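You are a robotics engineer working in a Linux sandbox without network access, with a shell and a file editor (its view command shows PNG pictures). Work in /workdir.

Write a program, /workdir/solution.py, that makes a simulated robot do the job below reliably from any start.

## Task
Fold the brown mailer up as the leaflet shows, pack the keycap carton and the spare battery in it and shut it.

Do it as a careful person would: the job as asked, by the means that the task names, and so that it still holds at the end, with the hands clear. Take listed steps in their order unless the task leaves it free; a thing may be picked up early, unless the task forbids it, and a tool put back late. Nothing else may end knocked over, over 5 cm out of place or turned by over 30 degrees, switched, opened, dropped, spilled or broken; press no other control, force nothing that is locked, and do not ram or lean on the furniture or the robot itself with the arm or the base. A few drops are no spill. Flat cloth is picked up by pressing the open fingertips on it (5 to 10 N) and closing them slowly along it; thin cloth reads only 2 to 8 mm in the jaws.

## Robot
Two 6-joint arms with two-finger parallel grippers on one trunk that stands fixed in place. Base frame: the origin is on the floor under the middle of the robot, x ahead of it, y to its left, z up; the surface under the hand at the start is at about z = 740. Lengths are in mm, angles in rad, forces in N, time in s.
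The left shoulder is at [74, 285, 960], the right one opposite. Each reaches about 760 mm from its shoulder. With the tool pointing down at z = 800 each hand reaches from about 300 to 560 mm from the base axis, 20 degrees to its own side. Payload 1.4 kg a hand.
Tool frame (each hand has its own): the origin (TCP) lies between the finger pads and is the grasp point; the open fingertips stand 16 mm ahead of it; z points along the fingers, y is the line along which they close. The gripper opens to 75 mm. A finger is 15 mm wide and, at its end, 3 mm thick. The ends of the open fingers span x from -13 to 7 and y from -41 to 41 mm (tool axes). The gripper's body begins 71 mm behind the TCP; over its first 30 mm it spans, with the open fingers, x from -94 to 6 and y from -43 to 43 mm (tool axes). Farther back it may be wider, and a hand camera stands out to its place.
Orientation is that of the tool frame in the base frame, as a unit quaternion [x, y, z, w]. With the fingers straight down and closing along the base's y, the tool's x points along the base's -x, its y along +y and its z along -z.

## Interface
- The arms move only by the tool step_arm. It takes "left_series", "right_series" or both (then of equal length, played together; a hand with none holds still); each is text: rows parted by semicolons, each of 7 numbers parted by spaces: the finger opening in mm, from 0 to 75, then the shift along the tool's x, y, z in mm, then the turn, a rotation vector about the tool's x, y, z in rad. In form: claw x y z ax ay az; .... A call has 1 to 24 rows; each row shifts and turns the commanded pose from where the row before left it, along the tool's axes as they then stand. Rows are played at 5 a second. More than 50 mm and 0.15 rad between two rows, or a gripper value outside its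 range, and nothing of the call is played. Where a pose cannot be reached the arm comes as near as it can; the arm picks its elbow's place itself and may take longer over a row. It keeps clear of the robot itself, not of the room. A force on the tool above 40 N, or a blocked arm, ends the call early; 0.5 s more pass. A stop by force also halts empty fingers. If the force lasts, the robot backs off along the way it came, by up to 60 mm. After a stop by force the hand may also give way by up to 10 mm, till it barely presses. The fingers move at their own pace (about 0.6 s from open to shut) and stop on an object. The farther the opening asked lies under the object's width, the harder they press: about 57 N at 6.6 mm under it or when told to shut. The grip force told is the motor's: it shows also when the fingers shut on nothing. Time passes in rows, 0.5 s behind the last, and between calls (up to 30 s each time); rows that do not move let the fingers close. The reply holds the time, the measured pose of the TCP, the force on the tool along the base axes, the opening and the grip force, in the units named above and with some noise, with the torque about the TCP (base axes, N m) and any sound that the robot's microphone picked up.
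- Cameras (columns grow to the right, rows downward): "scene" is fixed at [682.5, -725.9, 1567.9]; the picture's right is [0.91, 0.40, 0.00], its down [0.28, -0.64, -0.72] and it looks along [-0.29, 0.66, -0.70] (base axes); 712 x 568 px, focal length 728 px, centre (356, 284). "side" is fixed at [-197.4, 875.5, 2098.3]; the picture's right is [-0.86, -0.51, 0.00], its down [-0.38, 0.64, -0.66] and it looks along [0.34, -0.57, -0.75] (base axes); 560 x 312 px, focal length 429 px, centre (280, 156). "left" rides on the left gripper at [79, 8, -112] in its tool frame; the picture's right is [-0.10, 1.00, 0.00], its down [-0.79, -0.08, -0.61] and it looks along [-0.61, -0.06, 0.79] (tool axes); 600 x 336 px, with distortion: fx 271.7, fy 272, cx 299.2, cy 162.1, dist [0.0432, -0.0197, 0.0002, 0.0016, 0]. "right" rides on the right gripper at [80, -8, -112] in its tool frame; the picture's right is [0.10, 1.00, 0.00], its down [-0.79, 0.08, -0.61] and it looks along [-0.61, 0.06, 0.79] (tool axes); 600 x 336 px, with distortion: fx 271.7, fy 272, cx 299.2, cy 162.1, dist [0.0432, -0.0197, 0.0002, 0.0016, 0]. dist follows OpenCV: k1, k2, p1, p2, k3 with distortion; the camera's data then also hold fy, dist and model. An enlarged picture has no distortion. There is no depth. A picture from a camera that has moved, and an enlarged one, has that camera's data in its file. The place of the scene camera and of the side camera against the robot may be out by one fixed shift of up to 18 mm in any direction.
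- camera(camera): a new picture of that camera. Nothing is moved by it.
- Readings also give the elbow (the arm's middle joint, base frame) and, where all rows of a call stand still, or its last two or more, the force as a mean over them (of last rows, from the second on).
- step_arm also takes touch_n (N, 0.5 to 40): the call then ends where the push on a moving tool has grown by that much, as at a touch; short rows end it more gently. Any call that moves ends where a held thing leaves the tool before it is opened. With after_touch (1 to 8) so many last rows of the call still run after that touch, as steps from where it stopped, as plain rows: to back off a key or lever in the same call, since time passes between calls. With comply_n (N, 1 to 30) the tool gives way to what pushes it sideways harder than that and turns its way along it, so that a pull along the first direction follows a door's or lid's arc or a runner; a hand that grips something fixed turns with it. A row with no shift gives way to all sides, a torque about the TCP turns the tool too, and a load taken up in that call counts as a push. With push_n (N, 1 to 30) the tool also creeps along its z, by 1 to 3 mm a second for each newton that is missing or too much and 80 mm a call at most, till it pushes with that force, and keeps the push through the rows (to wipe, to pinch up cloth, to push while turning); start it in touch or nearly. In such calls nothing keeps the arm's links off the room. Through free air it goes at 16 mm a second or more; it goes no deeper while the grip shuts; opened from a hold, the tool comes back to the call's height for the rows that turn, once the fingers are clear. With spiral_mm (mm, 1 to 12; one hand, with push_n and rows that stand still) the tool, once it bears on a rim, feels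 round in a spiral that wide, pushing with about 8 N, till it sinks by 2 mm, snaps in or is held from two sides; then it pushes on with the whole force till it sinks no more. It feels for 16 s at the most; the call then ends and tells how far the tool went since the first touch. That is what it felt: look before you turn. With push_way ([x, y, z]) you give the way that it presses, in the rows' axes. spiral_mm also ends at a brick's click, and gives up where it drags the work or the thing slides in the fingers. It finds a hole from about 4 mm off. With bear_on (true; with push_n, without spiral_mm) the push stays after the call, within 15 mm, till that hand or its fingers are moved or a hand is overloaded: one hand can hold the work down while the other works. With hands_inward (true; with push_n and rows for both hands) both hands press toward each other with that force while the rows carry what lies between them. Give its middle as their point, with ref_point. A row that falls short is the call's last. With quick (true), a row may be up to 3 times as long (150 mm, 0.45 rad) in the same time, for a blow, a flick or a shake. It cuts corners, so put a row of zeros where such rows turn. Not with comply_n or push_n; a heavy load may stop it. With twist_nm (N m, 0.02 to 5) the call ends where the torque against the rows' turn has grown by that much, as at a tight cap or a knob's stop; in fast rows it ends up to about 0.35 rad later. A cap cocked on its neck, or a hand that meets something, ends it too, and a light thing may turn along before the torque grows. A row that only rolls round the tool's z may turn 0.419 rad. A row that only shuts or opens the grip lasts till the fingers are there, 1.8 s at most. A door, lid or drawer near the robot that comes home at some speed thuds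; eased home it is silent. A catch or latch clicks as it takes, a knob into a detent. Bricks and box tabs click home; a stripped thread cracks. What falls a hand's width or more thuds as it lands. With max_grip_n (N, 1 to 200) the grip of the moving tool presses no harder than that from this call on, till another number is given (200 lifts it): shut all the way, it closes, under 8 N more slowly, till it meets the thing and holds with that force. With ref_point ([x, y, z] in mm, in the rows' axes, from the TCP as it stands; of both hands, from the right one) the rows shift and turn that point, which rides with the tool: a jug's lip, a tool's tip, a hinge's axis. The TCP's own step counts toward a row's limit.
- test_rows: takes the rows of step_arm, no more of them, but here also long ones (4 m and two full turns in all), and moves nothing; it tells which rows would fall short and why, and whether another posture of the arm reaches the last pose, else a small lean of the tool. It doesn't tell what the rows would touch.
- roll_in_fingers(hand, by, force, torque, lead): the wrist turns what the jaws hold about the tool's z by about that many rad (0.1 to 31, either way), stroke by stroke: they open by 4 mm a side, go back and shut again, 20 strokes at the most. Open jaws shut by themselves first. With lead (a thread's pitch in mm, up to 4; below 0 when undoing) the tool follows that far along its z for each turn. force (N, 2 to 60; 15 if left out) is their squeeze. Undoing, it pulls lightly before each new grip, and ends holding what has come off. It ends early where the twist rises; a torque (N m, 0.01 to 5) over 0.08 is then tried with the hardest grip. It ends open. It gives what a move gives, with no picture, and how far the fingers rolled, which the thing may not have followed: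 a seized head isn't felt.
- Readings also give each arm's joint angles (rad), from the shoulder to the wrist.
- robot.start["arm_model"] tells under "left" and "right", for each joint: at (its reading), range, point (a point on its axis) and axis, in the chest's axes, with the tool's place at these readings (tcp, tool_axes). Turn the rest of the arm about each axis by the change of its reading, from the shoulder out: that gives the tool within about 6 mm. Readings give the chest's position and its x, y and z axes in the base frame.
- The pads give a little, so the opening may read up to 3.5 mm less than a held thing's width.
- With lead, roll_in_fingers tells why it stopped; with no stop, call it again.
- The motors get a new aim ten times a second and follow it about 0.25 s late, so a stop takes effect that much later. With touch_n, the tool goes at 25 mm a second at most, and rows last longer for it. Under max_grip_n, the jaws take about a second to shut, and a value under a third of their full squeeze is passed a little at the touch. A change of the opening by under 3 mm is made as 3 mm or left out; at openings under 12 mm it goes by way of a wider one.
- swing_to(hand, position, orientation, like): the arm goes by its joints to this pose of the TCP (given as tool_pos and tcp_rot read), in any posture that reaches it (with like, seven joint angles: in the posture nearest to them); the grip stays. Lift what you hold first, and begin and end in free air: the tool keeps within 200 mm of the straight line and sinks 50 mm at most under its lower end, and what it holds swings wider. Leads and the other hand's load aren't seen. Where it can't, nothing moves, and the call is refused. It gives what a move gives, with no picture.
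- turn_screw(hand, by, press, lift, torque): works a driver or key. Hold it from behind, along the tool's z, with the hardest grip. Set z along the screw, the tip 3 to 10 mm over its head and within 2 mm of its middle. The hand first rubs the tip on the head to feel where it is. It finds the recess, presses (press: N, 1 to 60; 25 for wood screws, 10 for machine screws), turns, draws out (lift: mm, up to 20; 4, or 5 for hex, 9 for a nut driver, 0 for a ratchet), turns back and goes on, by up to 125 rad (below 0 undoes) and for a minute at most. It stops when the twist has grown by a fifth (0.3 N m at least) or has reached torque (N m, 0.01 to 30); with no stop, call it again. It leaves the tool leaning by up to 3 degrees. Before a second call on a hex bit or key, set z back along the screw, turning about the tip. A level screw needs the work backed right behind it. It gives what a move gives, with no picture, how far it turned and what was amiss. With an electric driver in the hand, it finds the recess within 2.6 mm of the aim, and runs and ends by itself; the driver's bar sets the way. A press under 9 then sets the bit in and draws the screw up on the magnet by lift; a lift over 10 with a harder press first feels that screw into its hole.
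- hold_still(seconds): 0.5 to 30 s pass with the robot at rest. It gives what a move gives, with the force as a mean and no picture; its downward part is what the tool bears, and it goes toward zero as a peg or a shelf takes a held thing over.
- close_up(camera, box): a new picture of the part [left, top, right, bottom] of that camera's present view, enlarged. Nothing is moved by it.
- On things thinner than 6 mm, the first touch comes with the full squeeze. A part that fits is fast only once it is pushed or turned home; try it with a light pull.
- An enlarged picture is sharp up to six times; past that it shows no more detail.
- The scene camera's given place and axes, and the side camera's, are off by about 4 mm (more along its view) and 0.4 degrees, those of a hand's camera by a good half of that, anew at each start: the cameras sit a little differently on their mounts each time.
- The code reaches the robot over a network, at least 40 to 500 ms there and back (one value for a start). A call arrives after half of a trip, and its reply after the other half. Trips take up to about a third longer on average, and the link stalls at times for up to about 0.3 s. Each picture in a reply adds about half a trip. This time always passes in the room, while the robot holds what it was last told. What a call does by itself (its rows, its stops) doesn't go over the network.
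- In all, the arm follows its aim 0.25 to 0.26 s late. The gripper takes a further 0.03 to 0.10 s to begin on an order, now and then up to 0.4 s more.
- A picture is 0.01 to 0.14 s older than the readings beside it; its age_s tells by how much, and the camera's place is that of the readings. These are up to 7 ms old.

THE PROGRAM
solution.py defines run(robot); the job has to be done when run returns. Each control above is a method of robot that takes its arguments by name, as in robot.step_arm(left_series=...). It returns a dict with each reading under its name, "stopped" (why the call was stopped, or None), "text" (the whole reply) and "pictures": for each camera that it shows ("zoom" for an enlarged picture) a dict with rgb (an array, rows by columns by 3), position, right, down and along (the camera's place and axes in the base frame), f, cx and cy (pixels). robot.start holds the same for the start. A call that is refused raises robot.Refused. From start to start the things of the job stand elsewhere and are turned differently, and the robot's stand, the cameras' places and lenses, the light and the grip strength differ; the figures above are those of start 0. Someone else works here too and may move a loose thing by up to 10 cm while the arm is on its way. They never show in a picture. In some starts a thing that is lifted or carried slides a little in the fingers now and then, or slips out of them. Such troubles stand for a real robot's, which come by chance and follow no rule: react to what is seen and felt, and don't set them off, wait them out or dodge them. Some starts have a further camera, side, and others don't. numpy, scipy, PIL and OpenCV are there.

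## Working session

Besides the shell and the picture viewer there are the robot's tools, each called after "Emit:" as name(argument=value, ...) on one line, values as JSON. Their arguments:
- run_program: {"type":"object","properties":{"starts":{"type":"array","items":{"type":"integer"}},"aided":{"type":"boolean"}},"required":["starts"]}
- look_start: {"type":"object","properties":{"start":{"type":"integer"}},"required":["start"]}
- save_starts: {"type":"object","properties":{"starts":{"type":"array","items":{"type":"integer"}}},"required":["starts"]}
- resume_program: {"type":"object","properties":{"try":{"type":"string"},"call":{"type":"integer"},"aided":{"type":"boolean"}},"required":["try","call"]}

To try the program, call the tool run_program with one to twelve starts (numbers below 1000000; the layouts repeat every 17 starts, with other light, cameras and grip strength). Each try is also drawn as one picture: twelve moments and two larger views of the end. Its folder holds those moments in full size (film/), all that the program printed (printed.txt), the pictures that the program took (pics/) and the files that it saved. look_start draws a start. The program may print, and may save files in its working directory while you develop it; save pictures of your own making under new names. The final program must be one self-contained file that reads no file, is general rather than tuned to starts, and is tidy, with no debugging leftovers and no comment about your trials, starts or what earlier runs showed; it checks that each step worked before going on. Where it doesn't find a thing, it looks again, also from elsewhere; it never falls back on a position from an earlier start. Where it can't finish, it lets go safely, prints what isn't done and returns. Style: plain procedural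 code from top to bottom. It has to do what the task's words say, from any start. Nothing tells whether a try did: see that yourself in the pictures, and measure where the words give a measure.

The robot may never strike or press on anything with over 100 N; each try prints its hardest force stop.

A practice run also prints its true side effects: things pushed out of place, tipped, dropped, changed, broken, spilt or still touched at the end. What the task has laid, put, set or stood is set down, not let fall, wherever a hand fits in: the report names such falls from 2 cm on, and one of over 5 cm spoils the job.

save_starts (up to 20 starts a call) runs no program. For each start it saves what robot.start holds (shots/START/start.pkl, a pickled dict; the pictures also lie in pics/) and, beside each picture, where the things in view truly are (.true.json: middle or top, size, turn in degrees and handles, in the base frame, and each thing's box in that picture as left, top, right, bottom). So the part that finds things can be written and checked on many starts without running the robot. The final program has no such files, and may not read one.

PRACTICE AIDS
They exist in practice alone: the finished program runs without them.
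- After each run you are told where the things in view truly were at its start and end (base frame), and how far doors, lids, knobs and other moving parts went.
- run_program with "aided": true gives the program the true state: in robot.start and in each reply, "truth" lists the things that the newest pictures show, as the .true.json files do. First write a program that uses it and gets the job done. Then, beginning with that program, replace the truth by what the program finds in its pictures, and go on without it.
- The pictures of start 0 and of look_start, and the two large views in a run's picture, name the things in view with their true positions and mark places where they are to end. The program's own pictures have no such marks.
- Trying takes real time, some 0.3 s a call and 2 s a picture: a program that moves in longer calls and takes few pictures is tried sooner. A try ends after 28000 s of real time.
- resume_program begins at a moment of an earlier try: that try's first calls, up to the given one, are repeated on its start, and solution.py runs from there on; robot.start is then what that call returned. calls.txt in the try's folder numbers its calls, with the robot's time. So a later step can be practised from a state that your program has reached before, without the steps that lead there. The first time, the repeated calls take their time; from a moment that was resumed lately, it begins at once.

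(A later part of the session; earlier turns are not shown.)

Emit:
run_program(starts=[44,45,46,47,48,49,50,51,52,53,54,55])

```text
start 44: the program ran to its end; ended at 982 s after 462 calls; force stops 0; side effects: none; picture: runs/131_start44/film.png
truly, at the start (base frame, mm): brown mailer middle [520.0, 129.0, 741.0], turned 13.0 degrees; keycap carton middle [558.0, -89.0, 748.0], turned 154.0 degrees; brown mailer inside top [519.0, 133.0, 743.0], turned 13.0 degrees; spare battery middle [177.0, 440.0, 749.0], turned 56.0 degrees; brown mailer left lid wing middle [384.0, 270.0, 741.0], turned to 0.0 degrees (shut 90.0, open 0.0); brown mailer left back ear middle [395.0, 185.0, 741.0], turned to 0.0 degrees (shut 90.0, open 0.0); brown mailer left inner wall middle [339.0, 87.0, 741.0], turned to 0.0 degrees (shut 90.0, open 0.0); brown mailer left wall top middle [371.0, 94.0, 741.0], turned to 0.0 degrees (shut 90.0, open 0.0); brown mailer lid middle [481.0, 292.0, 741.0], turned to -0.0 degrees (shut 90.0, open 0.0); brown mailer left outer wall middle [404.0, 102.0, 741.0], turned to -0.0 degrees (shut 90.0, open 0.0); brown mailer tuck flap middle [463.0, 369.0, 741.0], turned to -0.0 degrees (shut 90.0, open 0.0); brown mailer back wall middle [500.0, 212.0, 741.0], turned to -0.0 degrees (shut 90.0, open 0.0); brown mailer left front ear middle [433.0, 23.0, 741.0], turned to -0.0 degrees (shut 90.0, open 0.0); brown mailer right lid wing middle [578.0, 315.0, 741.0], turned to 0.0 degrees (shut 90.0, open 0.0); brown mailer right back ear middle [606.0, 235.0, 741.0], turned to 0.0 degrees (shut 90.0, open 0.0); brown mailer front wall middle [539.0, 47.0, 741.0], turned to 0.0 degrees (shut 90.0, open 0.0)
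truly, at the end (base frame, mm): brown mailer middle [386.0, 75.0, 741.0], turned -92.0 degrees; keycap carton middle [392.0, 54.0, 751.0], turned -93.0 degrees; brown mailer inside top [390.0, 75.0, 743.0], turned -92.0 degrees; spare battery middle [387.0, 124.0, 752.0], turned -1.0 degrees; brown mailer right wall top middle [383.0, -10.0, 803.0], turned to 89.6 degrees (shut 90.0, open 0.0); brown mailer left wall top middle [389.0, 160.0, 802.0], turned to 91.0 degrees (shut 90.0, open 0.0); brown mailer right lid wing middle [384.0, -2.0, 778.0], turned to 90.9 degrees (shut 90.0, open 0.0); brown mailer left lid wing middle [389.0, 151.0, 778.0], turned to 91.1 degrees (shut 90.0, open 0.0); brown mailer left front ear middle [358.0, 161.0, 771.0], turned to 89.5 degrees (shut 90.0, open 0.0); brown mailer right outer wall middle [382.0, -14.0, 772.0], turned to 89.5 degrees (shut 90.0, open 0.0); brown mailer left outer wall middle [389.0, 163.0, 772.0], turned to 89.5 degrees (shut 90.0, open 0.0); brown mailer right inner wall middle [383.0, -6.0, 773.0], turned to 89.8 degrees (shut 90.0, open 0.0); brown mailer left inner wall middle [388.0, 156.0, 772.0], turned to 88.3 degrees (shut 90.0, open 0.0); brown mailer right front ear middle [352.0, -9.0, 771.0], turned to 89.5 degrees (shut 90.0, open 0.0); brown mailer right back ear middle [412.0, -11.0, 770.0], turned to 89.5 degrees (shut 90.0, open 0.0); brown mailer left back ear middle [418.0, 159.0, 770.0], turned to 89.5 degrees (shut 90.0, open 0.0)
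truly, parts that move: brown mailer left lid wing turns from 90 (shut) to 0 (open) degrees: 0 at the start, -0.1 to 158 on the way, 91.1 at the end; brown mailer left back ear turns from 90 (shut) to 0 (open) degrees: 0 at the start, -24.6 to 156.5 on the way, 89.5 at the end; brown mailer left inner wall turns from 90 (shut) to 0 (open) degrees: 0 at the start, -11.3 to 108.3 on the way, 88.3 at the end; brown mailer left wall top turns from 90 (shut) to 0 (open) degrees: 0 at the start, -10.4 to 99 on the way, 91 at the end; brown mailer lid turns from 90 (shut) to 0 (open) degrees: -0 at the start, -42.6 to 91.5 on the way, 91.5 at the end; brown mailer left outer wall turns from 90 (shut) to 0 (open) degrees: -0 at the start, -3 to 90.4 on the way, 89.5 at the end; brown mailer tuck flap turns from 90 (shut) to 0 (open) degrees: -0 at the start, -1.2 to 124.9 on the way, 88.1 at the end; brown mailer back wall turns from 90 (shut) to 0 (open) degrees: -0 at the start, -6.4 to 145.3 on the way, 91 at the end
The mailer is folded, packed and shut.

start 45: the program ran to its end; ended at 792 s after 365 calls; force stops 0; side effects: none; picture: runs/131_start45/film.png
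truly, at the start (base frame, mm): brown mailer middle [321.0, -63.0, 741.0], turned -106.0 degrees; keycap carton middle [354.0, -374.0, 748.0], turned 54.0 degrees; brown mailer inside top [325.0, -64.0, 743.0], turned -106.0 degrees; spare battery middle [235.0, 229.0, 749.0], turned -121.0 degrees; brown mailer right inner wall middle [271.0, -242.0, 741.0], turned to 0.0 degrees (shut 90.0, open 0.0); brown mailer right wall top middle [280.0, -210.0, 741.0], turned to 0.0 degrees (shut 90.0, open 0.0); brown mailer right outer wall middle [289.0, -177.0, 741.0], turned to -0.0 degrees (shut 90.0, open 0.0); brown mailer right back ear middle [372.0, -190.0, 741.0], turned to 0.0 degrees (shut 90.0, open 0.0); brown mailer left front ear middle [270.0, 64.0, 741.0], turned to -0.0 degrees (shut 90.0, open 0.0); brown mailer left outer wall middle [353.0, 52.0, 741.0], turned to -0.0 degrees (shut 90.0, open 0.0); brown mailer right front ear middle [212.0, -145.0, 741.0], turned to -0.0 degrees (shut 90.0, open 0.0); brown mailer front wall middle [240.0, -40.0, 741.0], turned to 0.0 degrees (shut 90.0, open 0.0); brown mailer left wall top middle [362.0, 84.0, 741.0], turned to 0.0 degrees (shut 90.0, open 0.0); brown mailer right lid wing middle [456.0, -204.0, 741.0], turned to 0.0 degrees (shut 90.0, open 0.0); brown mailer left inner wall middle [371.0, 117.0, 741.0], turned to 0.0 degrees (shut 90.0, open 0.0); brown mailer back wall middle [403.0, -86.0, 741.0], turned to -0.0 degrees (shut 90.0, open 0.0)
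truly, at the end (base frame, mm): brown mailer middle [370.0, 11.0, 741.0], turned -94.0 degrees; brown mailer inside top [374.0, 10.0, 743.0], turned -94.0 degrees; spare battery middle [373.0, 63.0, 752.0], turned 177.0 degrees; brown mailer right wall top middle [364.0, -75.0, 803.0], turned to 89.8 degrees (shut 90.0, open 0.0); brown mailer left wall top middle [376.0, 96.0, 803.0], turned to 89.9 degrees (shut 90.0, open 0.0); brown mailer right lid wing middle [366.0, -66.0, 778.0], turned to 90.3 degrees (shut 90.0, open 0.0); brown mailer left lid wing middle [376.0, 87.0, 778.0], turned to 89.9 degrees (shut 90.0, open 0.0); brown mailer right outer wall middle [364.0, -78.0, 772.0], turned to 89.5 degrees (shut 90.0, open 0.0); brown mailer left front ear middle [345.0, 97.0, 771.0], turned to 89.5 degrees (shut 90.0, open 0.0); brown mailer left outer wall middle [376.0, 99.0, 772.0], turned to 89.5 degrees (shut 90.0, open 0.0); brown mailer right inner wall middle [365.0, -71.0, 773.0], turned to 89.5 degrees (shut 90.0, open 0.0); brown mailer left inner wall middle [375.0, 92.0, 773.0], turned to 89.4 degrees (shut 90.0, open 0.0); brown mailer right back ear middle [394.0, -76.0, 770.0], turned to 89.5 degrees (shut 90.0, open 0.0); brown mailer left back ear middle [405.0, 93.0, 770.0], turned to 89.5 degrees (shut 90.0, open 0.0); brown mailer lid middle [371.0, 10.0, 800.0], turned to 91.5 degrees (shut 90.0, open 0.0); brown mailer front wall middle [316.0, 14.0, 772.0], turned to 89.4 degrees (shut 90.0, open 0.0)
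truly, parts that move: brown mailer right inner wall turns from 90 (shut) to 0 (open) degrees: 0 at the start, 0 to 110.7 on the way, 89.5 at the end; brown mailer right wall top turns from 90 (shut) to 0 (open) degrees: 0 at the start, -0.2 to 96.3 on the way, 89.8 at the end; brown mailer right outer wall turns from 90 (shut) to 0 (open) degrees: -0 at the start, -0.1 to 90.4 on the way, 89.5 at the end; brown mailer right back ear turns from 90 (shut) to 0 (open) degrees: 0 at the start, -27.9 to 157.6 on the way, 89.5 at the end; brown mailer left front ear turns from 90 (shut) to 0 (open) degrees: -0 at the start, -25.8 to 162.6 on the way, 89.5 at the end; brown mailer left outer wall turns from 90 (shut) to 0 (open) degrees: -0 at the start, -0 to 90.4 on the way, 89.5 at the end; brown mailer right front ear turns from 90 (shut) to 0 (open) degrees: -0 at the start, -25.8 to 164.2 on the way, 89.5 at the end; brown mailer front wall turns from 90 (shut) to 0 (open) degrees: 0 at the start, 0 to 145.7 on the way, 89.4 at the end
The mailer is folded, packed and shut.

start 46: the program ran to its end; ended at 809 s after 389 calls; force stops 0; side effects: none; picture: runs/131_start46/film.png
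truly, at the start (base frame, mm): brown mailer middle [503.0, -194.0, 741.0], turned 7.0 degrees; keycap carton middle [546.0, -409.0, 748.0], turned -132.0 degrees; brown mailer inside top [503.0, -190.0, 743.0], turned 7.0 degrees; spare battery middle [499.0, 344.0, 749.0], turned 18.0 degrees; brown mailer left front ear middle [406.0, -290.0, 741.0], turned to -0.0 degrees (shut 90.0, open 0.0); brown mailer left inner wall middle [319.0, -217.0, 741.0], turned to -0.0 degrees (shut 90.0, open 0.0); brown mailer left wall top middle [352.0, -213.0, 741.0], turned to -0.0 degrees (shut 90.0, open 0.0); brown mailer left outer wall middle [385.0, -209.0, 741.0], turned to -0.0 degrees (shut 90.0, open 0.0); brown mailer front wall middle [514.0, -277.0, 741.0], turned to 0.0 degrees (shut 90.0, open 0.0)
truly, at the end (base frame, mm): brown mailer middle [375.0, 0.0, 741.0], turned -90.0 degrees; keycap carton middle [378.0, -14.0, 751.0], turned -90.0 degrees; brown mailer inside top [379.0, 0.0, 743.0], turned -90.0 degrees; spare battery middle [378.0, 56.0, 752.0], turned 0.0 degrees; brown mailer left wall top middle [375.0, 85.0, 803.0], turned to 89.2 degrees (shut 90.0, open 0.0); brown mailer right wall top middle [376.0, -85.0, 803.0], turned to 89.7 degrees (shut 90.0, open 0.0); brown mailer left lid wing middle [377.0, 77.0, 778.0], turned to 89.8 degrees (shut 90.0, open 0.0); brown mailer left front ear middle [345.0, 85.0, 771.0], turned to 89.5 degrees (shut 90.0, open 0.0); brown mailer right lid wing middle [377.0, -77.0, 778.0], turned to 89.9 degrees (shut 90.0, open 0.0); brown mailer left outer wall middle [375.0, 88.0, 772.0], turned to 89.5 degrees (shut 90.0, open 0.0); brown mailer right outer wall middle [376.0, -89.0, 772.0], turned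 to 89.5 degrees (shut 90.0, open 0.0); brown mailer left inner wall middle [375.0, 81.0, 773.0], turned to 90.1 degrees (shut 90.0, open 0.0); brown mailer right front ear middle [345.0, -85.0, 771.0], turned to 89.5 degrees (shut 90.0, open 0.0); brown mailer right inner wall middle [376.0, -82.0, 773.0], turned to 89.6 degrees (shut 90.0, open 0.0); brown mailer left back ear middle [405.0, 85.0, 770.0], turned to 89.5 degrees (shut 90.0, open 0.0); brown mailer right back ear middle [405.0, -85.0, 770.0], turned to 89.5 degrees (shut 90.0, open 0.0)
truly, parts that move: brown mailer left front ear turns from 90 (shut) to 0 (open) degrees: -0 at the start, -25.7 to 163.7 on the way, 89.5 at the end; brown mailer left inner wall turns from 90 (shut) to 0 (open) degrees: -0 at the start, -0 to 111.6 on the way, 90.1 at the end; brown mailer left wall top turns from 90 (shut) to 0 (open) degrees: -0 at the start, -0.5 to 99 on the way, 89.2 at the end; brown mailer left outer wall turns from 90 (shut) to 0 (open) degrees: -0 at the start, -0.1 to 90.4 on the way, 89.5 at the end; brown mailer front wall turns from 90 (shut) to 0 (open) degrees: 0 at the start, -0.8 to 145.7 on the way, 89.4 at the end; brown mailer left back ear turns from 90 (shut) to 0 (open) degrees: 0 at the start, -27.8 to 151.9 on the way, 89.5 at the end; brown mailer back wall turns from 90 (shut) to 0 (open) degrees: -0 at the start, -0.1 to 146.4 on the way, 91.1 at the end; brown mailer left lid wing turns from 90 (shut) to 0 (open) degrees: 0 at the start, 0 to 156.4 on the way, 89.8 at the end
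The mailer is folded, packed and shut.

start 47: the program ran to its end; ended at 748 s after 370 calls; force stops 0; side effects: none; picture: runs/131_start47/film.png
truly, at the start (base frame, mm): brown mailer middle [412.0, -75.0, 741.0], turned -77.0 degrees; keycap carton middle [502.0, -425.0, 748.0], turned 17.0 degrees; brown mailer inside top [416.0, -74.0, 743.0], turned -77.0 degrees; spare battery middle [402.0, 226.0, 749.0], turned 170.0 degrees; brown mailer left inner wall middle [370.0, 106.0, 741.0], turned to 0.0 degrees (shut 90.0, open 0.0); brown mailer left wall top middle [378.0, 74.0, 741.0], turned to 0.0 degrees (shut 90.0, open 0.0); brown mailer left outer wall middle [385.0, 41.0, 741.0], turned to -0.0 degrees (shut 90.0, open 0.0); brown mailer left front ear middle [307.0, 12.0, 741.0], turned to -0.0 degrees (shut 90.0, open 0.0); brown mailer left back ear middle [469.0, 50.0, 741.0], turned to 0.0 degrees (shut 90.0, open 0.0); brown mailer front wall middle [330.0, -94.0, 741.0], turned to 0.0 degrees (shut 90.0, open 0.0); brown mailer back wall middle [495.0, -56.0, 741.0], turned to -0.0 degrees (shut 90.0, open 0.0); brown mailer left lid wing middle [553.0, 60.0, 741.0], turned to 0.0 degrees (shut 90.0, open 0.0); brown mailer lid middle [575.0, -37.0, 741.0], turned to -0.0 degrees (shut 90.0, open 0.0); brown mailer right front ear middle [356.0, -200.0, 741.0], turned to -0.0 degrees (shut 90.0, open 0.0); brown mailer right outer wall middle [439.0, -191.0, 741.0], turned to -0.0 degrees (shut 90.0, open 0.0); brown mailer right back ear middle [518.0, -162.0, 741.0], turned to 0.0 degrees (shut 90.0, open 0.0)
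truly, at the end (base frame, mm): brown mailer middle [374.0, 5.0, 741.0], turned -94.0 degrees; keycap carton middle [376.0, -13.0, 751.0], turned 85.0 degrees; brown mailer inside top [378.0, 4.0, 743.0], turned -94.0 degrees; spare battery middle [379.0, 60.0, 752.0], turned 176.0 degrees; brown mailer right wall top middle [368.0, -80.0, 803.0], turned to 89.5 degrees (shut 90.0, open 0.0); brown mailer left wall top middle [380.0, 90.0, 803.0], turned to 90.1 degrees (shut 90.0, open 0.0); brown mailer right lid wing middle [369.0, -72.0, 778.0], turned to 90.5 degrees (shut 90.0, open 0.0); brown mailer left lid wing middle [380.0, 81.0, 778.0], turned to 90.0 degrees (shut 90.0, open 0.0); brown mailer right outer wall middle [367.0, -84.0, 772.0], turned to 89.5 degrees (shut 90.0, open 0.0); brown mailer left outer wall middle [380.0, 93.0, 772.0], turned to 89.5 degrees (shut 90.0, open 0.0); brown mailer right inner wall middle [368.0, -76.0, 773.0], turned to 89.8 degrees (shut 90.0, open 0.0); brown mailer left front ear middle [349.0, 92.0, 771.0], turned to 89.5 degrees (shut 90.0, open 0.0); brown mailer left inner wall middle [379.0, 86.0, 773.0], turned to 89.2 degrees (shut 90.0, open 0.0); brown mailer right front ear middle [337.0, -78.0, 771.0], turned to 89.5 degrees (shut 90.0, open 0.0); brown mailer right back ear middle [397.0, -82.0, 770.0], turned to 89.5 degrees (shut 90.0, open 0.0); brown mailer left back ear middle [409.0, 88.0, 770.0], turned to 89.5 degrees (shut 90.0, open 0.0)
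truly, parts that move: brown mailer left inner wall turns from 90 (shut) to 0 (open) degrees: 0 at the start, 0 to 110.3 on the way, 89.2 at the end; brown mailer left wall top turns from 90 (shut) to 0 (open) degrees: 0 at the start, -0.3 to 98.4 on the way, 90.1 at the end; brown mailer left outer wall turns from 90 (shut) to 0 (open) degrees: -0 at the start, -0 to 90.2 on the way, 89.5 at the end; brown mailer left front ear turns from 90 (shut) to 0 (open) degrees: -0 at the start, -27.9 to 160.8 on the way, 89.5 at the end; brown mailer left back ear turns from 90 (shut) to 0 (open) degrees: 0 at the start, -27.9 to 161.6 on the way, 89.5 at the end; brown mailer front wall turns from 90 (shut) to 0 (open) degrees: 0 at the start, 0 to 146.4 on the way, 89.4 at the end; brown mailer back wall turns from 90 (shut) to 0 (open) degrees: -0 at the start, -0 to 146.9 on the way, 91 at the end; brown mailer left lid wing turns from 90 (shut) to 0 (open) degrees: 0 at the start, 0 to 156.4 on the way, 90 at the end
The mailer is folded, packed and shut.

start 48: the program ran to its end; ended at 658 s after 362 calls; force stops 0; side effects: none; picture: runs/131_start48/film.png
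truly, at the start (base frame, mm): brown mailer middle [399.0, -141.0, 741.0], turned -43.0 degrees; keycap carton middle [491.0, -503.0, 748.0], turned -152.0 degrees; brown mailer inside top [402.0, -138.0, 743.0], turned -43.0 degrees; spare battery middle [358.0, 290.0, 749.0], turned 21.0 degrees; brown mailer left inner wall middle [262.0, -15.0, 741.0], turned to 0.0 degrees (shut 90.0, open 0.0); brown mailer left wall top middle [287.0, -37.0, 741.0], turned to 0.0 degrees (shut 90.0, open 0.0); brown mailer left outer wall middle [312.0, -60.0, 741.0], turned to -0.0 degrees (shut 90.0, open 0.0); brown mailer left back ear middle [375.0, -6.0, 741.0], turned to 0.0 degrees (shut 90.0, open 0.0); brown mailer left front ear middle [263.0, -128.0, 741.0], turned to -0.0 degrees (shut 90.0, open 0.0); brown mailer left lid wing middle [440.0, 50.0, 741.0], turned to 0.0 degrees (shut 90.0, open 0.0); brown mailer back wall middle [457.0, -78.0, 741.0], turned to -0.0 degrees (shut 90.0, open 0.0); brown mailer front wall middle [342.0, -203.0, 741.0], turned to 0.0 degrees (shut 90.0, open 0.0); brown mailer lid middle [513.0, -17.0, 741.0], turned to -0.0 degrees (shut 90.0, open 0.0); brown mailer tuck flap middle [566.0, 41.0, 741.0], turned to -0.0 degrees (shut 90.0, open 0.0); brown mailer right back ear middle [536.0, -153.0, 741.0], turned to 0.0 degrees (shut 90.0, open 0.0); brown mailer right outer wall middle [487.0, -221.0, 741.0], turned to -0.0 degrees (shut 90.0, open 0.0)
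truly, at the end (base frame, mm): brown mailer middle [384.0, 1.0, 741.0], turned -96.0 degrees; keycap carton middle [385.0, -21.0, 751.0], turned -97.0 degrees; brown mailer inside top [388.0, 1.0, 743.0], turned -96.0 degrees; spare battery middle [391.0, 53.0, 752.0], turned -4.0 degrees; brown mailer right wall top middle [375.0, -83.0, 803.0], turned to 87.7 degrees (shut 90.0, open 0.0); brown mailer left wall top middle [393.0, 86.0, 803.0], turned to 82.6 degrees (shut 90.0, open 0.0); brown mailer right lid wing middle [377.0, -75.0, 778.0], turned to 89.6 degrees (shut 90.0, open 0.0); brown mailer left lid wing middle [393.0, 78.0, 778.0], turned to 90.5 degrees (shut 90.0, open 0.0); brown mailer right outer wall middle [375.0, -87.0, 772.0], turned to 89.5 degrees (shut 90.0, open 0.0); brown mailer left front ear middle [362.0, 89.0, 771.0], turned to 89.5 degrees (shut 90.0, open 0.0); brown mailer right front ear middle [345.0, -80.0, 771.0], turned to 89.5 degrees (shut 90.0, open 0.0); brown mailer right inner wall middle [375.0, -80.0, 773.0], turned to 91.7 degrees (shut 90.0, open 0.0); brown mailer left outer wall middle [393.0, 89.0, 772.0], turned to 89.6 degrees (shut 90.0, open 0.0); brown mailer left inner wall middle [392.0, 82.0, 773.0], turned to 96.6 degrees (shut 90.0, open 0.0); brown mailer right back ear middle [405.0, -86.0, 770.0], turned to 89.5 degrees (shut 90.0, open 0.0); brown mailer left back ear middle [422.0, 83.0, 770.0], turned to 89.5 degrees (shut 90.0, open 0.0)
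truly, parts that move: brown mailer left inner wall turns from 90 (shut) to 0 (open) degrees: 0 at the start, 0 to 111.1 on the way, 96.6 at the end; brown mailer left wall top turns from 90 (shut) to 0 (open) degrees: 0 at the start, -0.3 to 99 on the way, 82.6 at the end; brown mailer left outer wall turns from 90 (shut) to 0 (open) degrees: -0 at the start, -0.1 to 90.4 on the way, 89.6 at the end; brown mailer left back ear turns from 90 (shut) to 0 (open) degrees: 0 at the start, -28 to 152.9 on the way, 89.5 at the end; brown mailer left front ear turns from 90 (shut) to 0 (open) degrees: -0 at the start, -25.1 to 163 on the way, 89.5 at the end; brown mailer left lid wing turns from 90 (shut) to 0 (open) degrees: 0 at the start, 0 to 158.7 on the way, 90.5 at the end; brown mailer back wall turns from 90 (shut) to 0 (open) degrees: -0 at the start, -0 to 147.1 on the way, 91 at the end; brown mailer front wall turns from 90 (shut) to 0 (open) degrees: 0 at the start, 0 to 145.4 on the way, 89.4 at the end
The mailer is folded, packed and shut.

start 49: the program ran to its end; ended at 947 s after 417 calls; force stops 0; side effects: none; picture: runs/131_start49/film.png
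truly, at the start (base frame, mm): brown mailer middle [270.0, -117.0, 741.0], turned -57.0 degrees; keycap carton middle [330.0, -410.0, 748.0], turned 11.0 degrees; brown mailer inside top [273.0, -115.0, 743.0], turned -57.0 degrees; spare battery middle [424.0, 203.0, 749.0], turned -20.0 degrees; brown mailer left back ear middle [281.0, 19.0, 741.0], turned to 0.0 degrees (shut 90.0, open 0.0); brown mailer left outer wall middle [206.0, -17.0, 741.0], turned to -0.0 degrees (shut 90.0, open 0.0); brown mailer left wall top middle [188.0, 12.0, 741.0], turned to 0.0 degrees (shut 90.0, open 0.0); brown mailer left lid wing middle [358.0, 57.0, 741.0], turned to 0.0 degrees (shut 90.0, open 0.0); brown mailer left inner wall middle [170.0, 40.0, 741.0], turned to 0.0 degrees (shut 90.0, open 0.0); brown mailer back wall middle [341.0, -71.0, 741.0], turned to -0.0 degrees (shut 90.0, open 0.0); brown mailer lid middle [411.0, -27.0, 741.0], turned to -0.0 degrees (shut 90.0, open 0.0); brown mailer left front ear middle [141.0, -70.0, 741.0], turned to -0.0 degrees (shut 90.0, open 0.0); brown mailer front wall middle [199.0, -162.0, 741.0], turned to 0.0 degrees (shut 90.0, open 0.0); brown mailer tuck flap middle [478.0, 16.0, 741.0], turned to -0.0 degrees (shut 90.0, open 0.0); brown mailer right back ear middle [399.0, -164.0, 741.0], turned to 0.0 degrees (shut 90.0, open 0.0); brown mailer right lid wing middle [465.0, -110.0, 741.0], turned to 0.0 degrees (shut 90.0, open 0.0)
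truly, at the end (base frame, mm): brown mailer middle [376.0, 4.0, 741.0], turned -94.0 degrees; keycap carton middle [378.0, -17.0, 751.0], turned 86.0 degrees; brown mailer inside top [380.0, 4.0, 743.0], turned -94.0 degrees; spare battery middle [379.0, 55.0, 752.0], turned -4.0 degrees; brown mailer right wall top middle [370.0, -81.0, 803.0], turned to 89.3 degrees (shut 90.0, open 0.0); brown mailer left wall top middle [381.0, 89.0, 803.0], turned to 90.4 degrees (shut 90.0, open 0.0); brown mailer right lid wing middle [372.0, -73.0, 778.0], turned to 90.4 degrees (shut 90.0, open 0.0); brown mailer right outer wall middle [370.0, -84.0, 772.0], turned to 89.5 degrees (shut 90.0, open 0.0); brown mailer right inner wall middle [370.0, -77.0, 773.0], turned to 90.0 degrees (shut 90.0, open 0.0); brown mailer left lid wing middle [382.0, 81.0, 778.0], turned to 89.8 degrees (shut 90.0, open 0.0); brown mailer left outer wall middle [382.0, 93.0, 772.0], turned to 89.5 degrees (shut 90.0, open 0.0); brown mailer left inner wall middle [381.0, 85.0, 772.0], turned to 89.0 degrees (shut 90.0, open 0.0); brown mailer left back ear middle [411.0, 87.0, 770.0], turned to 89.5 degrees (shut 90.0, open 0.0); brown mailer lid middle [376.0, 4.0, 800.0], turned to 91.5 degrees (shut 90.0, open 0.0); brown mailer front wall middle [322.0, 8.0, 772.0], turned to 89.4 degrees (shut 90.0, open 0.0); brown mailer tuck flap middle [325.0, 8.0, 771.0], turned to 88.1 degrees (shut 90.0, open 0.0)
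truly, parts that move: brown mailer left back ear turns from 90 (shut) to 0 (open) degrees: 0 at the start, -21.8 to 157.6 on the way, 89.5 at the end; brown mailer left outer wall turns from 90 (shut) to 0 (open) degrees: -0 at the start, -0.1 to 90.5 on the way, 89.5 at the end; brown mailer left wall top turns from 90 (shut) to 0 (open) degrees: 0 at the start, -0.3 to 99.1 on the way, 90.4 at the end; brown mailer left lid wing turns from 90 (shut) to 0 (open) degrees: 0 at the start, 0 to 156.1 on the way, 89.8 at the end; brown mailer left inner wall turns from 90 (shut) to 0 (open) degrees: 0 at the start, 0 to 112.2 on the way, 89 at the end; brown mailer back wall turns from 90 (shut) to 0 (open) degrees: -0 at the start, -0.1 to 144.3 on the way, 91 at the end; brown mailer lid turns from 90 (shut) to 0 (open) degrees: -0 at the start, -39.8 to 91.5 on the way, 91.5 at the end; brown mailer left front ear turns from 90 (shut) to 0 (open) degrees: -0 at the start, -28.2 to 166.5 on the way, 89.5 at the end
The mailer is folded, packed and shut.

start 50: the program ran to its end; ended at 715 s after 405 calls; force stops 1, the hardest at 40 N; side effects: none; picture: runs/131_start50/film.png
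truly, at the start (base frame, mm): brown mailer middle [351.0, -102.0, 741.0], turned -50.0 degrees; keycap carton middle [431.0, -441.0, 748.0], turned -159.0 degrees; brown mailer inside top [354.0, -99.0, 743.0], turned -50.0 degrees; spare battery middle [260.0, 241.0, 749.0], turned -159.0 degrees; brown mailer right front ear middle [357.0, -238.0, 741.0], turned to -0.0 degrees (shut 90.0, open 0.0); brown mailer left inner wall middle [231.0, 41.0, 741.0], turned to 0.0 degrees (shut 90.0, open 0.0); brown mailer left wall top middle [253.0, 15.0, 741.0], turned to 0.0 degrees (shut 90.0, open 0.0); brown mailer left outer wall middle [274.0, -11.0, 741.0], turned to -0.0 degrees (shut 90.0, open 0.0); brown mailer left back ear middle [345.0, 35.0, 741.0], turned to 0.0 degrees (shut 90.0, open 0.0); brown mailer right inner wall middle [471.0, -244.0, 741.0], turned to 0.0 degrees (shut 90.0, open 0.0); brown mailer right wall top middle [449.0, -219.0, 741.0], turned to 0.0 degrees (shut 90.0, open 0.0); brown mailer right outer wall middle [428.0, -193.0, 741.0], turned to -0.0 degrees (shut 90.0, open 0.0); brown mailer left front ear middle [218.0, -72.0, 741.0], turned to -0.0 degrees (shut 90.0, open 0.0); brown mailer front wall middle [287.0, -156.0, 741.0], turned to 0.0 degrees (shut 90.0, open 0.0); brown mailer left lid wing middle [416.0, 82.0, 741.0], turned to 0.0 degrees (shut 90.0, open 0.0); brown mailer back wall middle [416.0, -47.0, 741.0], turned to -0.0 degrees (shut 90.0, open 0.0)
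truly, at the end (base frame, mm): brown mailer middle [373.0, -2.0, 741.0], turned -95.0 degrees; keycap carton middle [378.0, -18.0, 751.0], turned -96.0 degrees; spare battery middle [383.0, 51.0, 752.0], turned 176.0 degrees; brown mailer right wall top middle [366.0, -87.0, 803.0], turned to 89.8 degrees (shut 90.0, open 0.0); brown mailer left wall top middle [381.0, 83.0, 803.0], turned to 89.6 degrees (shut 90.0, open 0.0); brown mailer right lid wing middle [368.0, -79.0, 778.0], turned to 89.6 degrees (shut 90.0, open 0.0); brown mailer left lid wing middle [381.0, 75.0, 778.0], turned to 89.5 degrees (shut 90.0, open 0.0); brown mailer left front ear middle [350.0, 85.0, 771.0], turned to 89.5 degrees (shut 90.0, open 0.0); brown mailer right outer wall middle [366.0, -90.0, 772.0], turned to 89.5 degrees (shut 90.0, open 0.0); brown mailer right front ear middle [336.0, -84.0, 771.0], turned to 89.5 degrees (shut 90.0, open 0.0); brown mailer left outer wall middle [381.0, 86.0, 772.0], turned to 89.5 degrees (shut 90.0, open 0.0); brown mailer right inner wall middle [366.0, -83.0, 773.0], turned to 89.5 degrees (shut 90.0, open 0.0); brown mailer left inner wall middle [380.0, 79.0, 773.0], turned to 89.7 degrees (shut 90.0, open 0.0); brown mailer lid middle [374.0, -2.0, 800.0], turned to 91.5 degrees (shut 90.0, open 0.0); brown mailer front wall middle [319.0, 3.0, 772.0], turned to 89.4 degrees (shut 90.0, open 0.0); brown mailer tuck flap middle [322.0, 2.0, 771.0], turned to 88.1 degrees (shut 90.0, open 0.0)
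truly, parts that move: brown mailer right front ear turns from 90 (shut) to 0 (open) degrees: -0 at the start, -23 to 164.2 on the way, 89.5 at the end; brown mailer left inner wall turns from 90 (shut) to 0 (open) degrees: 0 at the start, 0 to 111.6 on the way, 89.7 at the end; brown mailer left wall top turns from 90 (shut) to 0 (open) degrees: 0 at the start, -0.2 to 98.7 on the way, 89.6 at the end; brown mailer left outer wall turns from 90 (shut) to 0 (open) degrees: -0 at the start, -0 to 90.4 on the way, 89.5 at the end; brown mailer left back ear turns from 90 (shut) to 0 (open) degrees: 0 at the start, -28.6 to 156.3 on the way, 89.5 at the end; brown mailer right inner wall turns from 90 (shut) to 0 (open) degrees: 0 at the start, 0 to 111 on the way, 89.5 at the end; brown mailer right wall top turns from 90 (shut) to 0 (open) degrees: 0 at the start, -0.4 to 97.4 on the way, 89.8 at the end; brown mailer right outer wall turns from 90 (shut) to 0 (open) degrees: -0 at the start, -0 to 90.6 on the way, 89.5 at the end
sliding the mailer: stopped in row 13 (right hand): the force on the tool passed its limit at 40 N (the readings are from after the stop); the commanded pose is now the measured one
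The mailer is folded, packed and shut.

start 51: the program ran to its end; ended at 703 s after 358 calls; force stops 0; side effects: none; picture: runs/131_start51/film.png
truly, at the start (base frame, mm): brown mailer middle [357.0, -96.0, 741.0], turned -88.0 degrees; keycap carton middle [335.0, -398.0, 748.0], turned -5.0 degrees; brown mailer inside top [361.0, -96.0, 743.0], turned -88.0 degrees; spare battery middle [322.0, 237.0, 749.0], turned -27.0 degrees; brown mailer right front ear middle [277.0, -207.0, 741.0], turned to -0.0 degrees (shut 90.0, open 0.0); brown mailer right wall top middle [361.0, -249.0, 741.0], turned to 0.0 degrees (shut 90.0, open 0.0); brown mailer right inner wall middle [362.0, -282.0, 741.0], turned to 0.0 degrees (shut 90.0, open 0.0); brown mailer right outer wall middle [360.0, -215.0, 741.0], turned to -0.0 degrees (shut 90.0, open 0.0); brown mailer left front ear middle [271.0, 10.0, 741.0], turned to -0.0 degrees (shut 90.0, open 0.0); brown mailer left outer wall middle [354.0, 23.0, 741.0], turned to -0.0 degrees (shut 90.0, open 0.0); brown mailer left wall top middle [353.0, 56.0, 741.0], turned to 0.0 degrees (shut 90.0, open 0.0); brown mailer left inner wall middle [352.0, 90.0, 741.0], turned to 0.0 degrees (shut 90.0, open 0.0); brown mailer right back ear middle [443.0, -203.0, 741.0], turned to 0.0 degrees (shut 90.0, open 0.0); brown mailer front wall middle [273.0, -99.0, 741.0], turned to 0.0 degrees (shut 90.0, open 0.0); brown mailer left back ear middle [437.0, 15.0, 741.0], turned to 0.0 degrees (shut 90.0, open 0.0); brown mailer back wall middle [442.0, -94.0, 741.0], turned to -0.0 degrees (shut 90.0, open 0.0)
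truly, at the end (base frame, mm): brown mailer middle [375.0, 1.0, 741.0], turned -95.0 degrees; keycap carton middle [377.0, -20.0, 751.0], turned 84.0 degrees; brown mailer inside top [378.0, 0.0, 743.0], turned -95.0 degrees; spare battery middle [379.0, 51.0, 752.0], turned -3.0 degrees; brown mailer left wall top middle [382.0, 86.0, 803.0], turned to 89.6 degrees (shut 90.0, open 0.0); brown mailer right wall top middle [367.0, -84.0, 803.0], turned to 89.7 degrees (shut 90.0, open 0.0); brown mailer left lid wing middle [382.0, 78.0, 778.0], turned to 89.1 degrees (shut 90.0, open 0.0); brown mailer left front ear middle [351.0, 88.0, 771.0], turned to 89.5 degrees (shut 90.0, open 0.0); brown mailer right lid wing middle [369.0, -76.0, 778.0], turned to 90.2 degrees (shut 90.0, open 0.0); brown mailer left outer wall middle [382.0, 89.0, 772.0], turned to 89.5 degrees (shut 90.0, open 0.0); brown mailer right outer wall middle [367.0, -87.0, 772.0], turned to 89.5 degrees (shut 90.0, open 0.0); brown mailer left inner wall middle [381.0, 82.0, 773.0], turned to 89.7 degrees (shut 90.0, open 0.0); brown mailer right front ear middle [337.0, -81.0, 771.0], turned to 89.5 degrees (shut 90.0, open 0.0); brown mailer right inner wall middle [368.0, -80.0, 773.0], turned to 89.6 degrees (shut 90.0, open 0.0); brown mailer left back ear middle [411.0, 83.0, 770.0], turned to 89.5 degrees (shut 90.0, open 0.0); brown mailer right back ear middle [397.0, -87.0, 770.0], turned to 89.5 degrees (shut 90.0, open 0.0)
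truly, parts that move: brown mailer right front ear turns from 90 (shut) to 0 (open) degrees: -0 at the start, -27.9 to 164.1 on the way, 89.5 at the end; brown mailer right wall top turns from 90 (shut) to 0 (open) degrees: 0 at the start, -0.2 to 93 on the way, 89.7 at the end; brown mailer right inner wall turns from 90 (shut) to 0 (open) degrees: 0 at the start, 0 to 110.4 on the way, 89.6 at the end; brown mailer right outer wall turns from 90 (shut) to 0 (open) degrees: -0 at the start, -0.1 to 90.5 on the way, 89.5 at the end; brown mailer left front ear turns from 90 (shut) to 0 (open) degrees: -0 at the start, -27.9 to 160.9 on the way, 89.5 at the end; brown mailer left outer wall turns from 90 (shut) to 0 (open) degrees: -0 at the start, -0 to 90.5 on the way, 89.5 at the end; brown mailer left wall top turns from 90 (shut) to 0 (open) degrees: 0 at the start, -0.2 to 99.1 on the way, 89.6 at the end; brown mailer left inner wall turns from 90 (shut) to 0 (open) degrees: 0 at the start, 0 to 111.3 on the way, 89.7 at the end
The mailer is folded, packed and shut.

start 52: the program ran to its end; ended at 747 s after 387 calls; force stops 0; side effects: none; picture: runs/131_start52/film.png
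truly, at the start (base frame, mm): brown mailer middle [420.0, -156.0, 741.0], turned -156.0 degrees; keycap carton middle [379.0, -470.0, 748.0], turned -143.0 degrees; brown mailer inside top [422.0, -160.0, 743.0], turned -156.0 degrees; spare battery middle [287.0, 200.0, 749.0], turned -117.0 degrees; brown mailer right back ear middle [355.0, -277.0, 741.0], turned to 0.0 degrees (shut 90.0, open 0.0); brown mailer right lid wing middle [398.0, -350.0, 741.0], turned to 0.0 degrees (shut 90.0, open 0.0); brown mailer right front ear middle [287.0, -125.0, 741.0], turned to -0.0 degrees (shut 90.0, open 0.0); brown mailer right outer wall middle [311.0, -205.0, 741.0], turned to -0.0 degrees (shut 90.0, open 0.0); brown mailer right wall top middle [280.0, -219.0, 741.0], turned to 0.0 degrees (shut 90.0, open 0.0); brown mailer right inner wall middle [250.0, -233.0, 741.0], turned to 0.0 degrees (shut 90.0, open 0.0); brown mailer front wall middle [385.0, -80.0, 741.0], turned to 0.0 degrees (shut 90.0, open 0.0); brown mailer back wall middle [455.0, -234.0, 741.0], turned to -0.0 degrees (shut 90.0, open 0.0); brown mailer lid middle [488.0, -309.0, 741.0], turned to -0.0 degrees (shut 90.0, open 0.0); brown mailer tuck flap middle [521.0, -381.0, 741.0], turned to -0.0 degrees (shut 90.0, open 0.0); brown mailer left front ear middle [485.0, -36.0, 741.0], turned to -0.0 degrees (shut 90.0, open 0.0); brown mailer left lid wing middle [579.0, -269.0, 741.0], turned to 0.0 degrees (shut 90.0, open 0.0)
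truly, at the end (base frame, mm): brown mailer middle [377.0, -3.0, 741.0], turned -92.0 degrees; brown mailer inside top [381.0, -3.0, 743.0], turned -92.0 degrees; spare battery middle [379.0, 48.0, 752.0], turned -180.0 degrees; brown mailer right wall top middle [374.0, -88.0, 803.0], turned to 89.3 degrees (shut 90.0, open 0.0); brown mailer left wall top middle [380.0, 82.0, 803.0], turned to 89.3 degrees (shut 90.0, open 0.0); brown mailer right lid wing middle [375.0, -79.0, 778.0], turned to 91.0 degrees (shut 90.0, open 0.0); brown mailer right outer wall middle [374.0, -91.0, 772.0], turned to 89.5 degrees (shut 90.0, open 0.0); brown mailer left lid wing middle [380.0, 74.0, 778.0], turned to 90.3 degrees (shut 90.0, open 0.0); brown mailer right inner wall middle [374.0, -84.0, 773.0], turned to 90.0 degrees (shut 90.0, open 0.0); brown mailer left outer wall middle [380.0, 86.0, 772.0], turned to 89.5 degrees (shut 90.0, open 0.0); brown mailer left front ear middle [349.0, 83.0, 771.0], turned to 89.5 degrees (shut 90.0, open 0.0); brown mailer left inner wall middle [380.0, 79.0, 773.0], turned to 90.0 degrees (shut 90.0, open 0.0); brown mailer right front ear middle [343.0, -87.0, 771.0], turned to 89.5 degrees (shut 90.0, open 0.0); brown mailer left back ear middle [409.0, 81.0, 770.0], turned to 89.5 degrees (shut 90.0, open 0.0); brown mailer lid middle [377.0, -3.0, 800.0], turned to 91.3 degrees (shut 90.0, open 0.0); brown mailer front wall middle [322.0, -1.0, 772.0], turned to 89.2 degrees (shut 90.0, open 0.0)
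truly, parts that move: brown mailer right back ear turns from 90 (shut) to 0 (open) degrees: 0 at the start, -24.5 to 153.2 on the way, 89.5 at the end; brown mailer right lid wing turns from 90 (shut) to 0 (open) degrees: 0 at the start, -0.1 to 158.1 on the way, 91 at the end; brown mailer right front ear turns from 90 (shut) to 0 (open) degrees: -0 at the start, -27.7 to 159.3 on the way, 89.5 at the end; brown mailer right outer wall turns from 90 (shut) to 0 (open) degrees: -0 at the start, -0 to 90.5 on the way, 89.5 at the end; brown mailer right wall top turns from 90 (shut) to 0 (open) degrees: 0 at the start, -0.2 to 92.1 on the way, 89.3 at the end; brown mailer right inner wall turns from 90 (shut) to 0 (open) degrees: 0 at the start, 0 to 111.1 on the way, 90 at the end; brown mailer front wall turns from 90 (shut) to 0 (open) degrees: 0 at the start, -0.4 to 146.3 on the way, 89.2 at the end; brown mailer back wall turns from 90 (shut) to 0 (open) degrees: -0 at the start, -0.1 to 145.3 on the way, 91.3 at the end
The mailer is folded, packed and shut.

start 53: the program ran to its end; ended at 736 s after 395 calls; force stops 0; side effects: none; picture: runs/131_start53/film.png
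truly, at the start (base frame, mm): brown mailer middle [425.0, -9.0, 741.0], turned -160.0 degrees; keycap carton middle [435.0, -382.0, 748.0], turned 26.0 degrees; brown mailer inside top [427.0, -13.0, 743.0], turned -160.0 degrees; spare battery middle [436.0, 187.0, 749.0], turned 63.0 degrees; brown mailer right lid wing middle [389.0, -201.0, 741.0], turned to 0.0 degrees (shut 90.0, open 0.0); brown mailer right back ear middle [351.0, -124.0, 741.0], turned to 0.0 degrees (shut 90.0, open 0.0); brown mailer lid middle [482.0, -167.0, 741.0], turned to -0.0 degrees (shut 90.0, open 0.0); brown mailer right wall top middle [282.0, -61.0, 741.0], turned to -0.0 degrees (shut 90.0, open 0.0); brown mailer right outer wall middle [313.0, -50.0, 741.0], turned to -0.0 degrees (shut 90.0, open 0.0); brown mailer back wall middle [454.0, -89.0, 741.0], turned to -0.0 degrees (shut 90.0, open 0.0); brown mailer right inner wall middle [250.0, -73.0, 741.0], turned to -0.0 degrees (shut 90.0, open 0.0); test card middle [80.0, 540.0, 850.0], turned 3.0 degrees; brown mailer tuck flap middle [509.0, -241.0, 741.0], turned to -0.0 degrees (shut 90.0, open 0.0); brown mailer right front ear middle [295.0, 32.0, 741.0], turned to -0.0 degrees (shut 90.0, open 0.0); brown mailer left lid wing middle [576.0, -133.0, 741.0], turned to 0.0 degrees (shut 90.0, open 0.0); brown mailer left back ear middle [556.0, -50.0, 741.0], turned to 0.0 degrees (shut 90.0, open 0.0)
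truly, at the end (base frame, mm): brown mailer middle [375.0, 3.0, 741.0], turned -93.0 degrees; keycap carton middle [381.0, -17.0, 751.0], turned 87.0 degrees; brown mailer inside top [379.0, 3.0, 743.0], turned -93.0 degrees; spare battery middle [380.0, 55.0, 752.0], turned -1.0 degrees; brown mailer right wall top middle [371.0, -82.0, 803.0], turned to 88.7 degrees (shut 90.0, open 0.0); brown mailer left wall top middle [379.0, 89.0, 803.0], turned to 90.0 degrees (shut 90.0, open 0.0); brown mailer right lid wing middle [372.0, -73.0, 778.0], turned to 90.6 degrees (shut 90.0, open 0.0); brown mailer right outer wall middle [371.0, -85.0, 772.0], turned to 89.5 degrees (shut 90.0, open 0.0); brown mailer left lid wing middle [379.0, 80.0, 778.0], turned to 90.7 degrees (shut 90.0, open 0.0); brown mailer right inner wall middle [371.0, -78.0, 773.0], turned to 90.7 degrees (shut 90.0, open 0.0); brown mailer left outer wall middle [379.0, 92.0, 772.0], turned to 89.5 degrees (shut 90.0, open 0.0); brown mailer right front ear middle [340.0, -80.0, 771.0], turned to 89.5 degrees (shut 90.0, open 0.0); brown mailer left inner wall middle [379.0, 85.0, 773.0], turned to 89.4 degrees (shut 90.0, open 0.0); brown mailer right back ear middle [400.0, -83.0, 770.0], turned to 89.5 degrees (shut 90.0, open 0.0); brown mailer left back ear middle [408.0, 87.0, 770.0], turned to 89.5 degrees (shut 90.0, open 0.0); brown mailer lid middle [375.0, 3.0, 800.0], turned to 91.3 degrees (shut 90.0, open 0.0)
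truly, parts that move: brown mailer right lid wing turns from 90 (shut) to 0 (open) degrees: 0 at the start, -0.1 to 158.7 on the way, 90.6 at the end; brown mailer right back ear turns from 90 (shut) to 0 (open) degrees: 0 at the start, -26.5 to 153.3 on the way, 89.5 at the end; brown mailer lid turns from 90 (shut) to 0 (open) degrees: -0 at the start, -44.1 to 91.3 on the way, 91.3 at the end; brown mailer right wall top turns from 90 (shut) to 0 (open) degrees: -0 at the start, -0.2 to 95.6 on the way, 88.7 at the end; brown mailer right outer wall turns from 90 (shut) to 0 (open) degrees: -0 at the start, -0.2 to 90.2 on the way, 89.5 at the end; brown mailer back wall turns from 90 (shut) to 0 (open) degrees: -0 at the start, -0 to 145.9 on the way, 91.2 at the end; brown mailer right inner wall turns from 90 (shut) to 0 (open) degrees: -0 at the start, -0 to 111.9 on the way, 90.7 at the end; brown mailer tuck flap turns from 90 (shut) to 0 (open) degrees: -0 at the start, -1.2 to 130.2 on the way, 88.3 at the end
The mailer is folded, packed and shut.

start 54: the program ran to its end; ended at 935 s after 425 calls; force stops 1, the hardest at 40 N; side effects: none; picture: runs/131_start54/film.png
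truly, at the start (base frame, mm): brown mailer middle [421.0, -114.0, 741.0], turned -165.0 degrees; keycap carton middle [299.0, -404.0, 748.0], turned 76.0 degrees; brown mailer inside top [422.0, -118.0, 743.0], turned -165.0 degrees; spare battery middle [291.0, 126.0, 749.0], turned 150.0 degrees; brown mailer right front ear middle [295.0, -61.0, 741.0], turned to -0.0 degrees (shut 90.0, open 0.0); brown mailer right back ear middle [337.0, -222.0, 741.0], turned to 0.0 degrees (shut 90.0, open 0.0); brown mailer right lid wing middle [367.0, -302.0, 741.0], turned to 0.0 degrees (shut 90.0, open 0.0); brown mailer right wall top middle [273.0, -153.0, 741.0], turned to 0.0 degrees (shut 90.0, open 0.0); brown mailer right outer wall middle [306.0, -144.0, 741.0], turned to -0.0 degrees (shut 90.0, open 0.0); brown mailer front wall middle [400.0, -33.0, 741.0], turned to 0.0 degrees (shut 90.0, open 0.0); brown mailer right inner wall middle [241.0, -161.0, 741.0], turned to 0.0 degrees (shut 90.0, open 0.0); brown mailer back wall middle [442.0, -196.0, 741.0], turned to -0.0 degrees (shut 90.0, open 0.0); brown mailer lid middle [463.0, -276.0, 741.0], turned to -0.0 degrees (shut 90.0, open 0.0); brown mailer tuck flap middle [483.0, -353.0, 741.0], turned to -0.0 degrees (shut 90.0, open 0.0); brown mailer left front ear middle [505.0, -6.0, 741.0], turned to -0.0 degrees (shut 90.0, open 0.0); brown mailer left back ear middle [547.0, -167.0, 741.0], turned to 0.0 degrees (shut 90.0, open 0.0)
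truly, at the end (base frame, mm): brown mailer middle [390.0, 3.0, 741.0], turned -93.0 degrees; brown mailer inside top [394.0, 3.0, 743.0], turned -93.0 degrees; spare battery middle [394.0, 54.0, 752.0], turned 180.0 degrees; brown mailer left wall top middle [394.0, 89.0, 803.0], turned to 89.3 degrees (shut 90.0, open 0.0); brown mailer right wall top middle [386.0, -82.0, 803.0], turned to 87.9 degrees (shut 90.0, open 0.0); brown mailer left lid wing middle [395.0, 81.0, 778.0], turned to 89.0 degrees (shut 90.0, open 0.0); brown mailer right lid wing middle [387.0, -73.0, 778.0], turned to 90.1 degrees (shut 90.0, open 0.0); brown mailer left front ear middle [363.0, 90.0, 771.0], turned to 89.5 degrees (shut 90.0, open 0.0); brown mailer left outer wall middle [394.0, 92.0, 772.0], turned to 89.5 degrees (shut 90.0, open 0.0); brown mailer right outer wall middle [386.0, -85.0, 772.0], turned to 89.5 degrees (shut 90.0, open 0.0); brown mailer left inner wall middle [394.0, 85.0, 773.0], turned to 90.0 degrees (shut 90.0, open 0.0); brown mailer right front ear middle [355.0, -80.0, 771.0], turned to 89.5 degrees (shut 90.0, open 0.0); brown mailer right inner wall middle [386.0, -78.0, 773.0], turned to 91.4 degrees (shut 90.0, open 0.0); brown mailer left back ear middle [423.0, 87.0, 770.0], turned to 89.5 degrees (shut 90.0, open 0.0); brown mailer right back ear middle [416.0, -83.0, 770.0], turned to 89.5 degrees (shut 90.0, open 0.0); brown mailer lid middle [390.0, 3.0, 800.0], turned to 91.5 degrees (shut 90.0, open 0.0)
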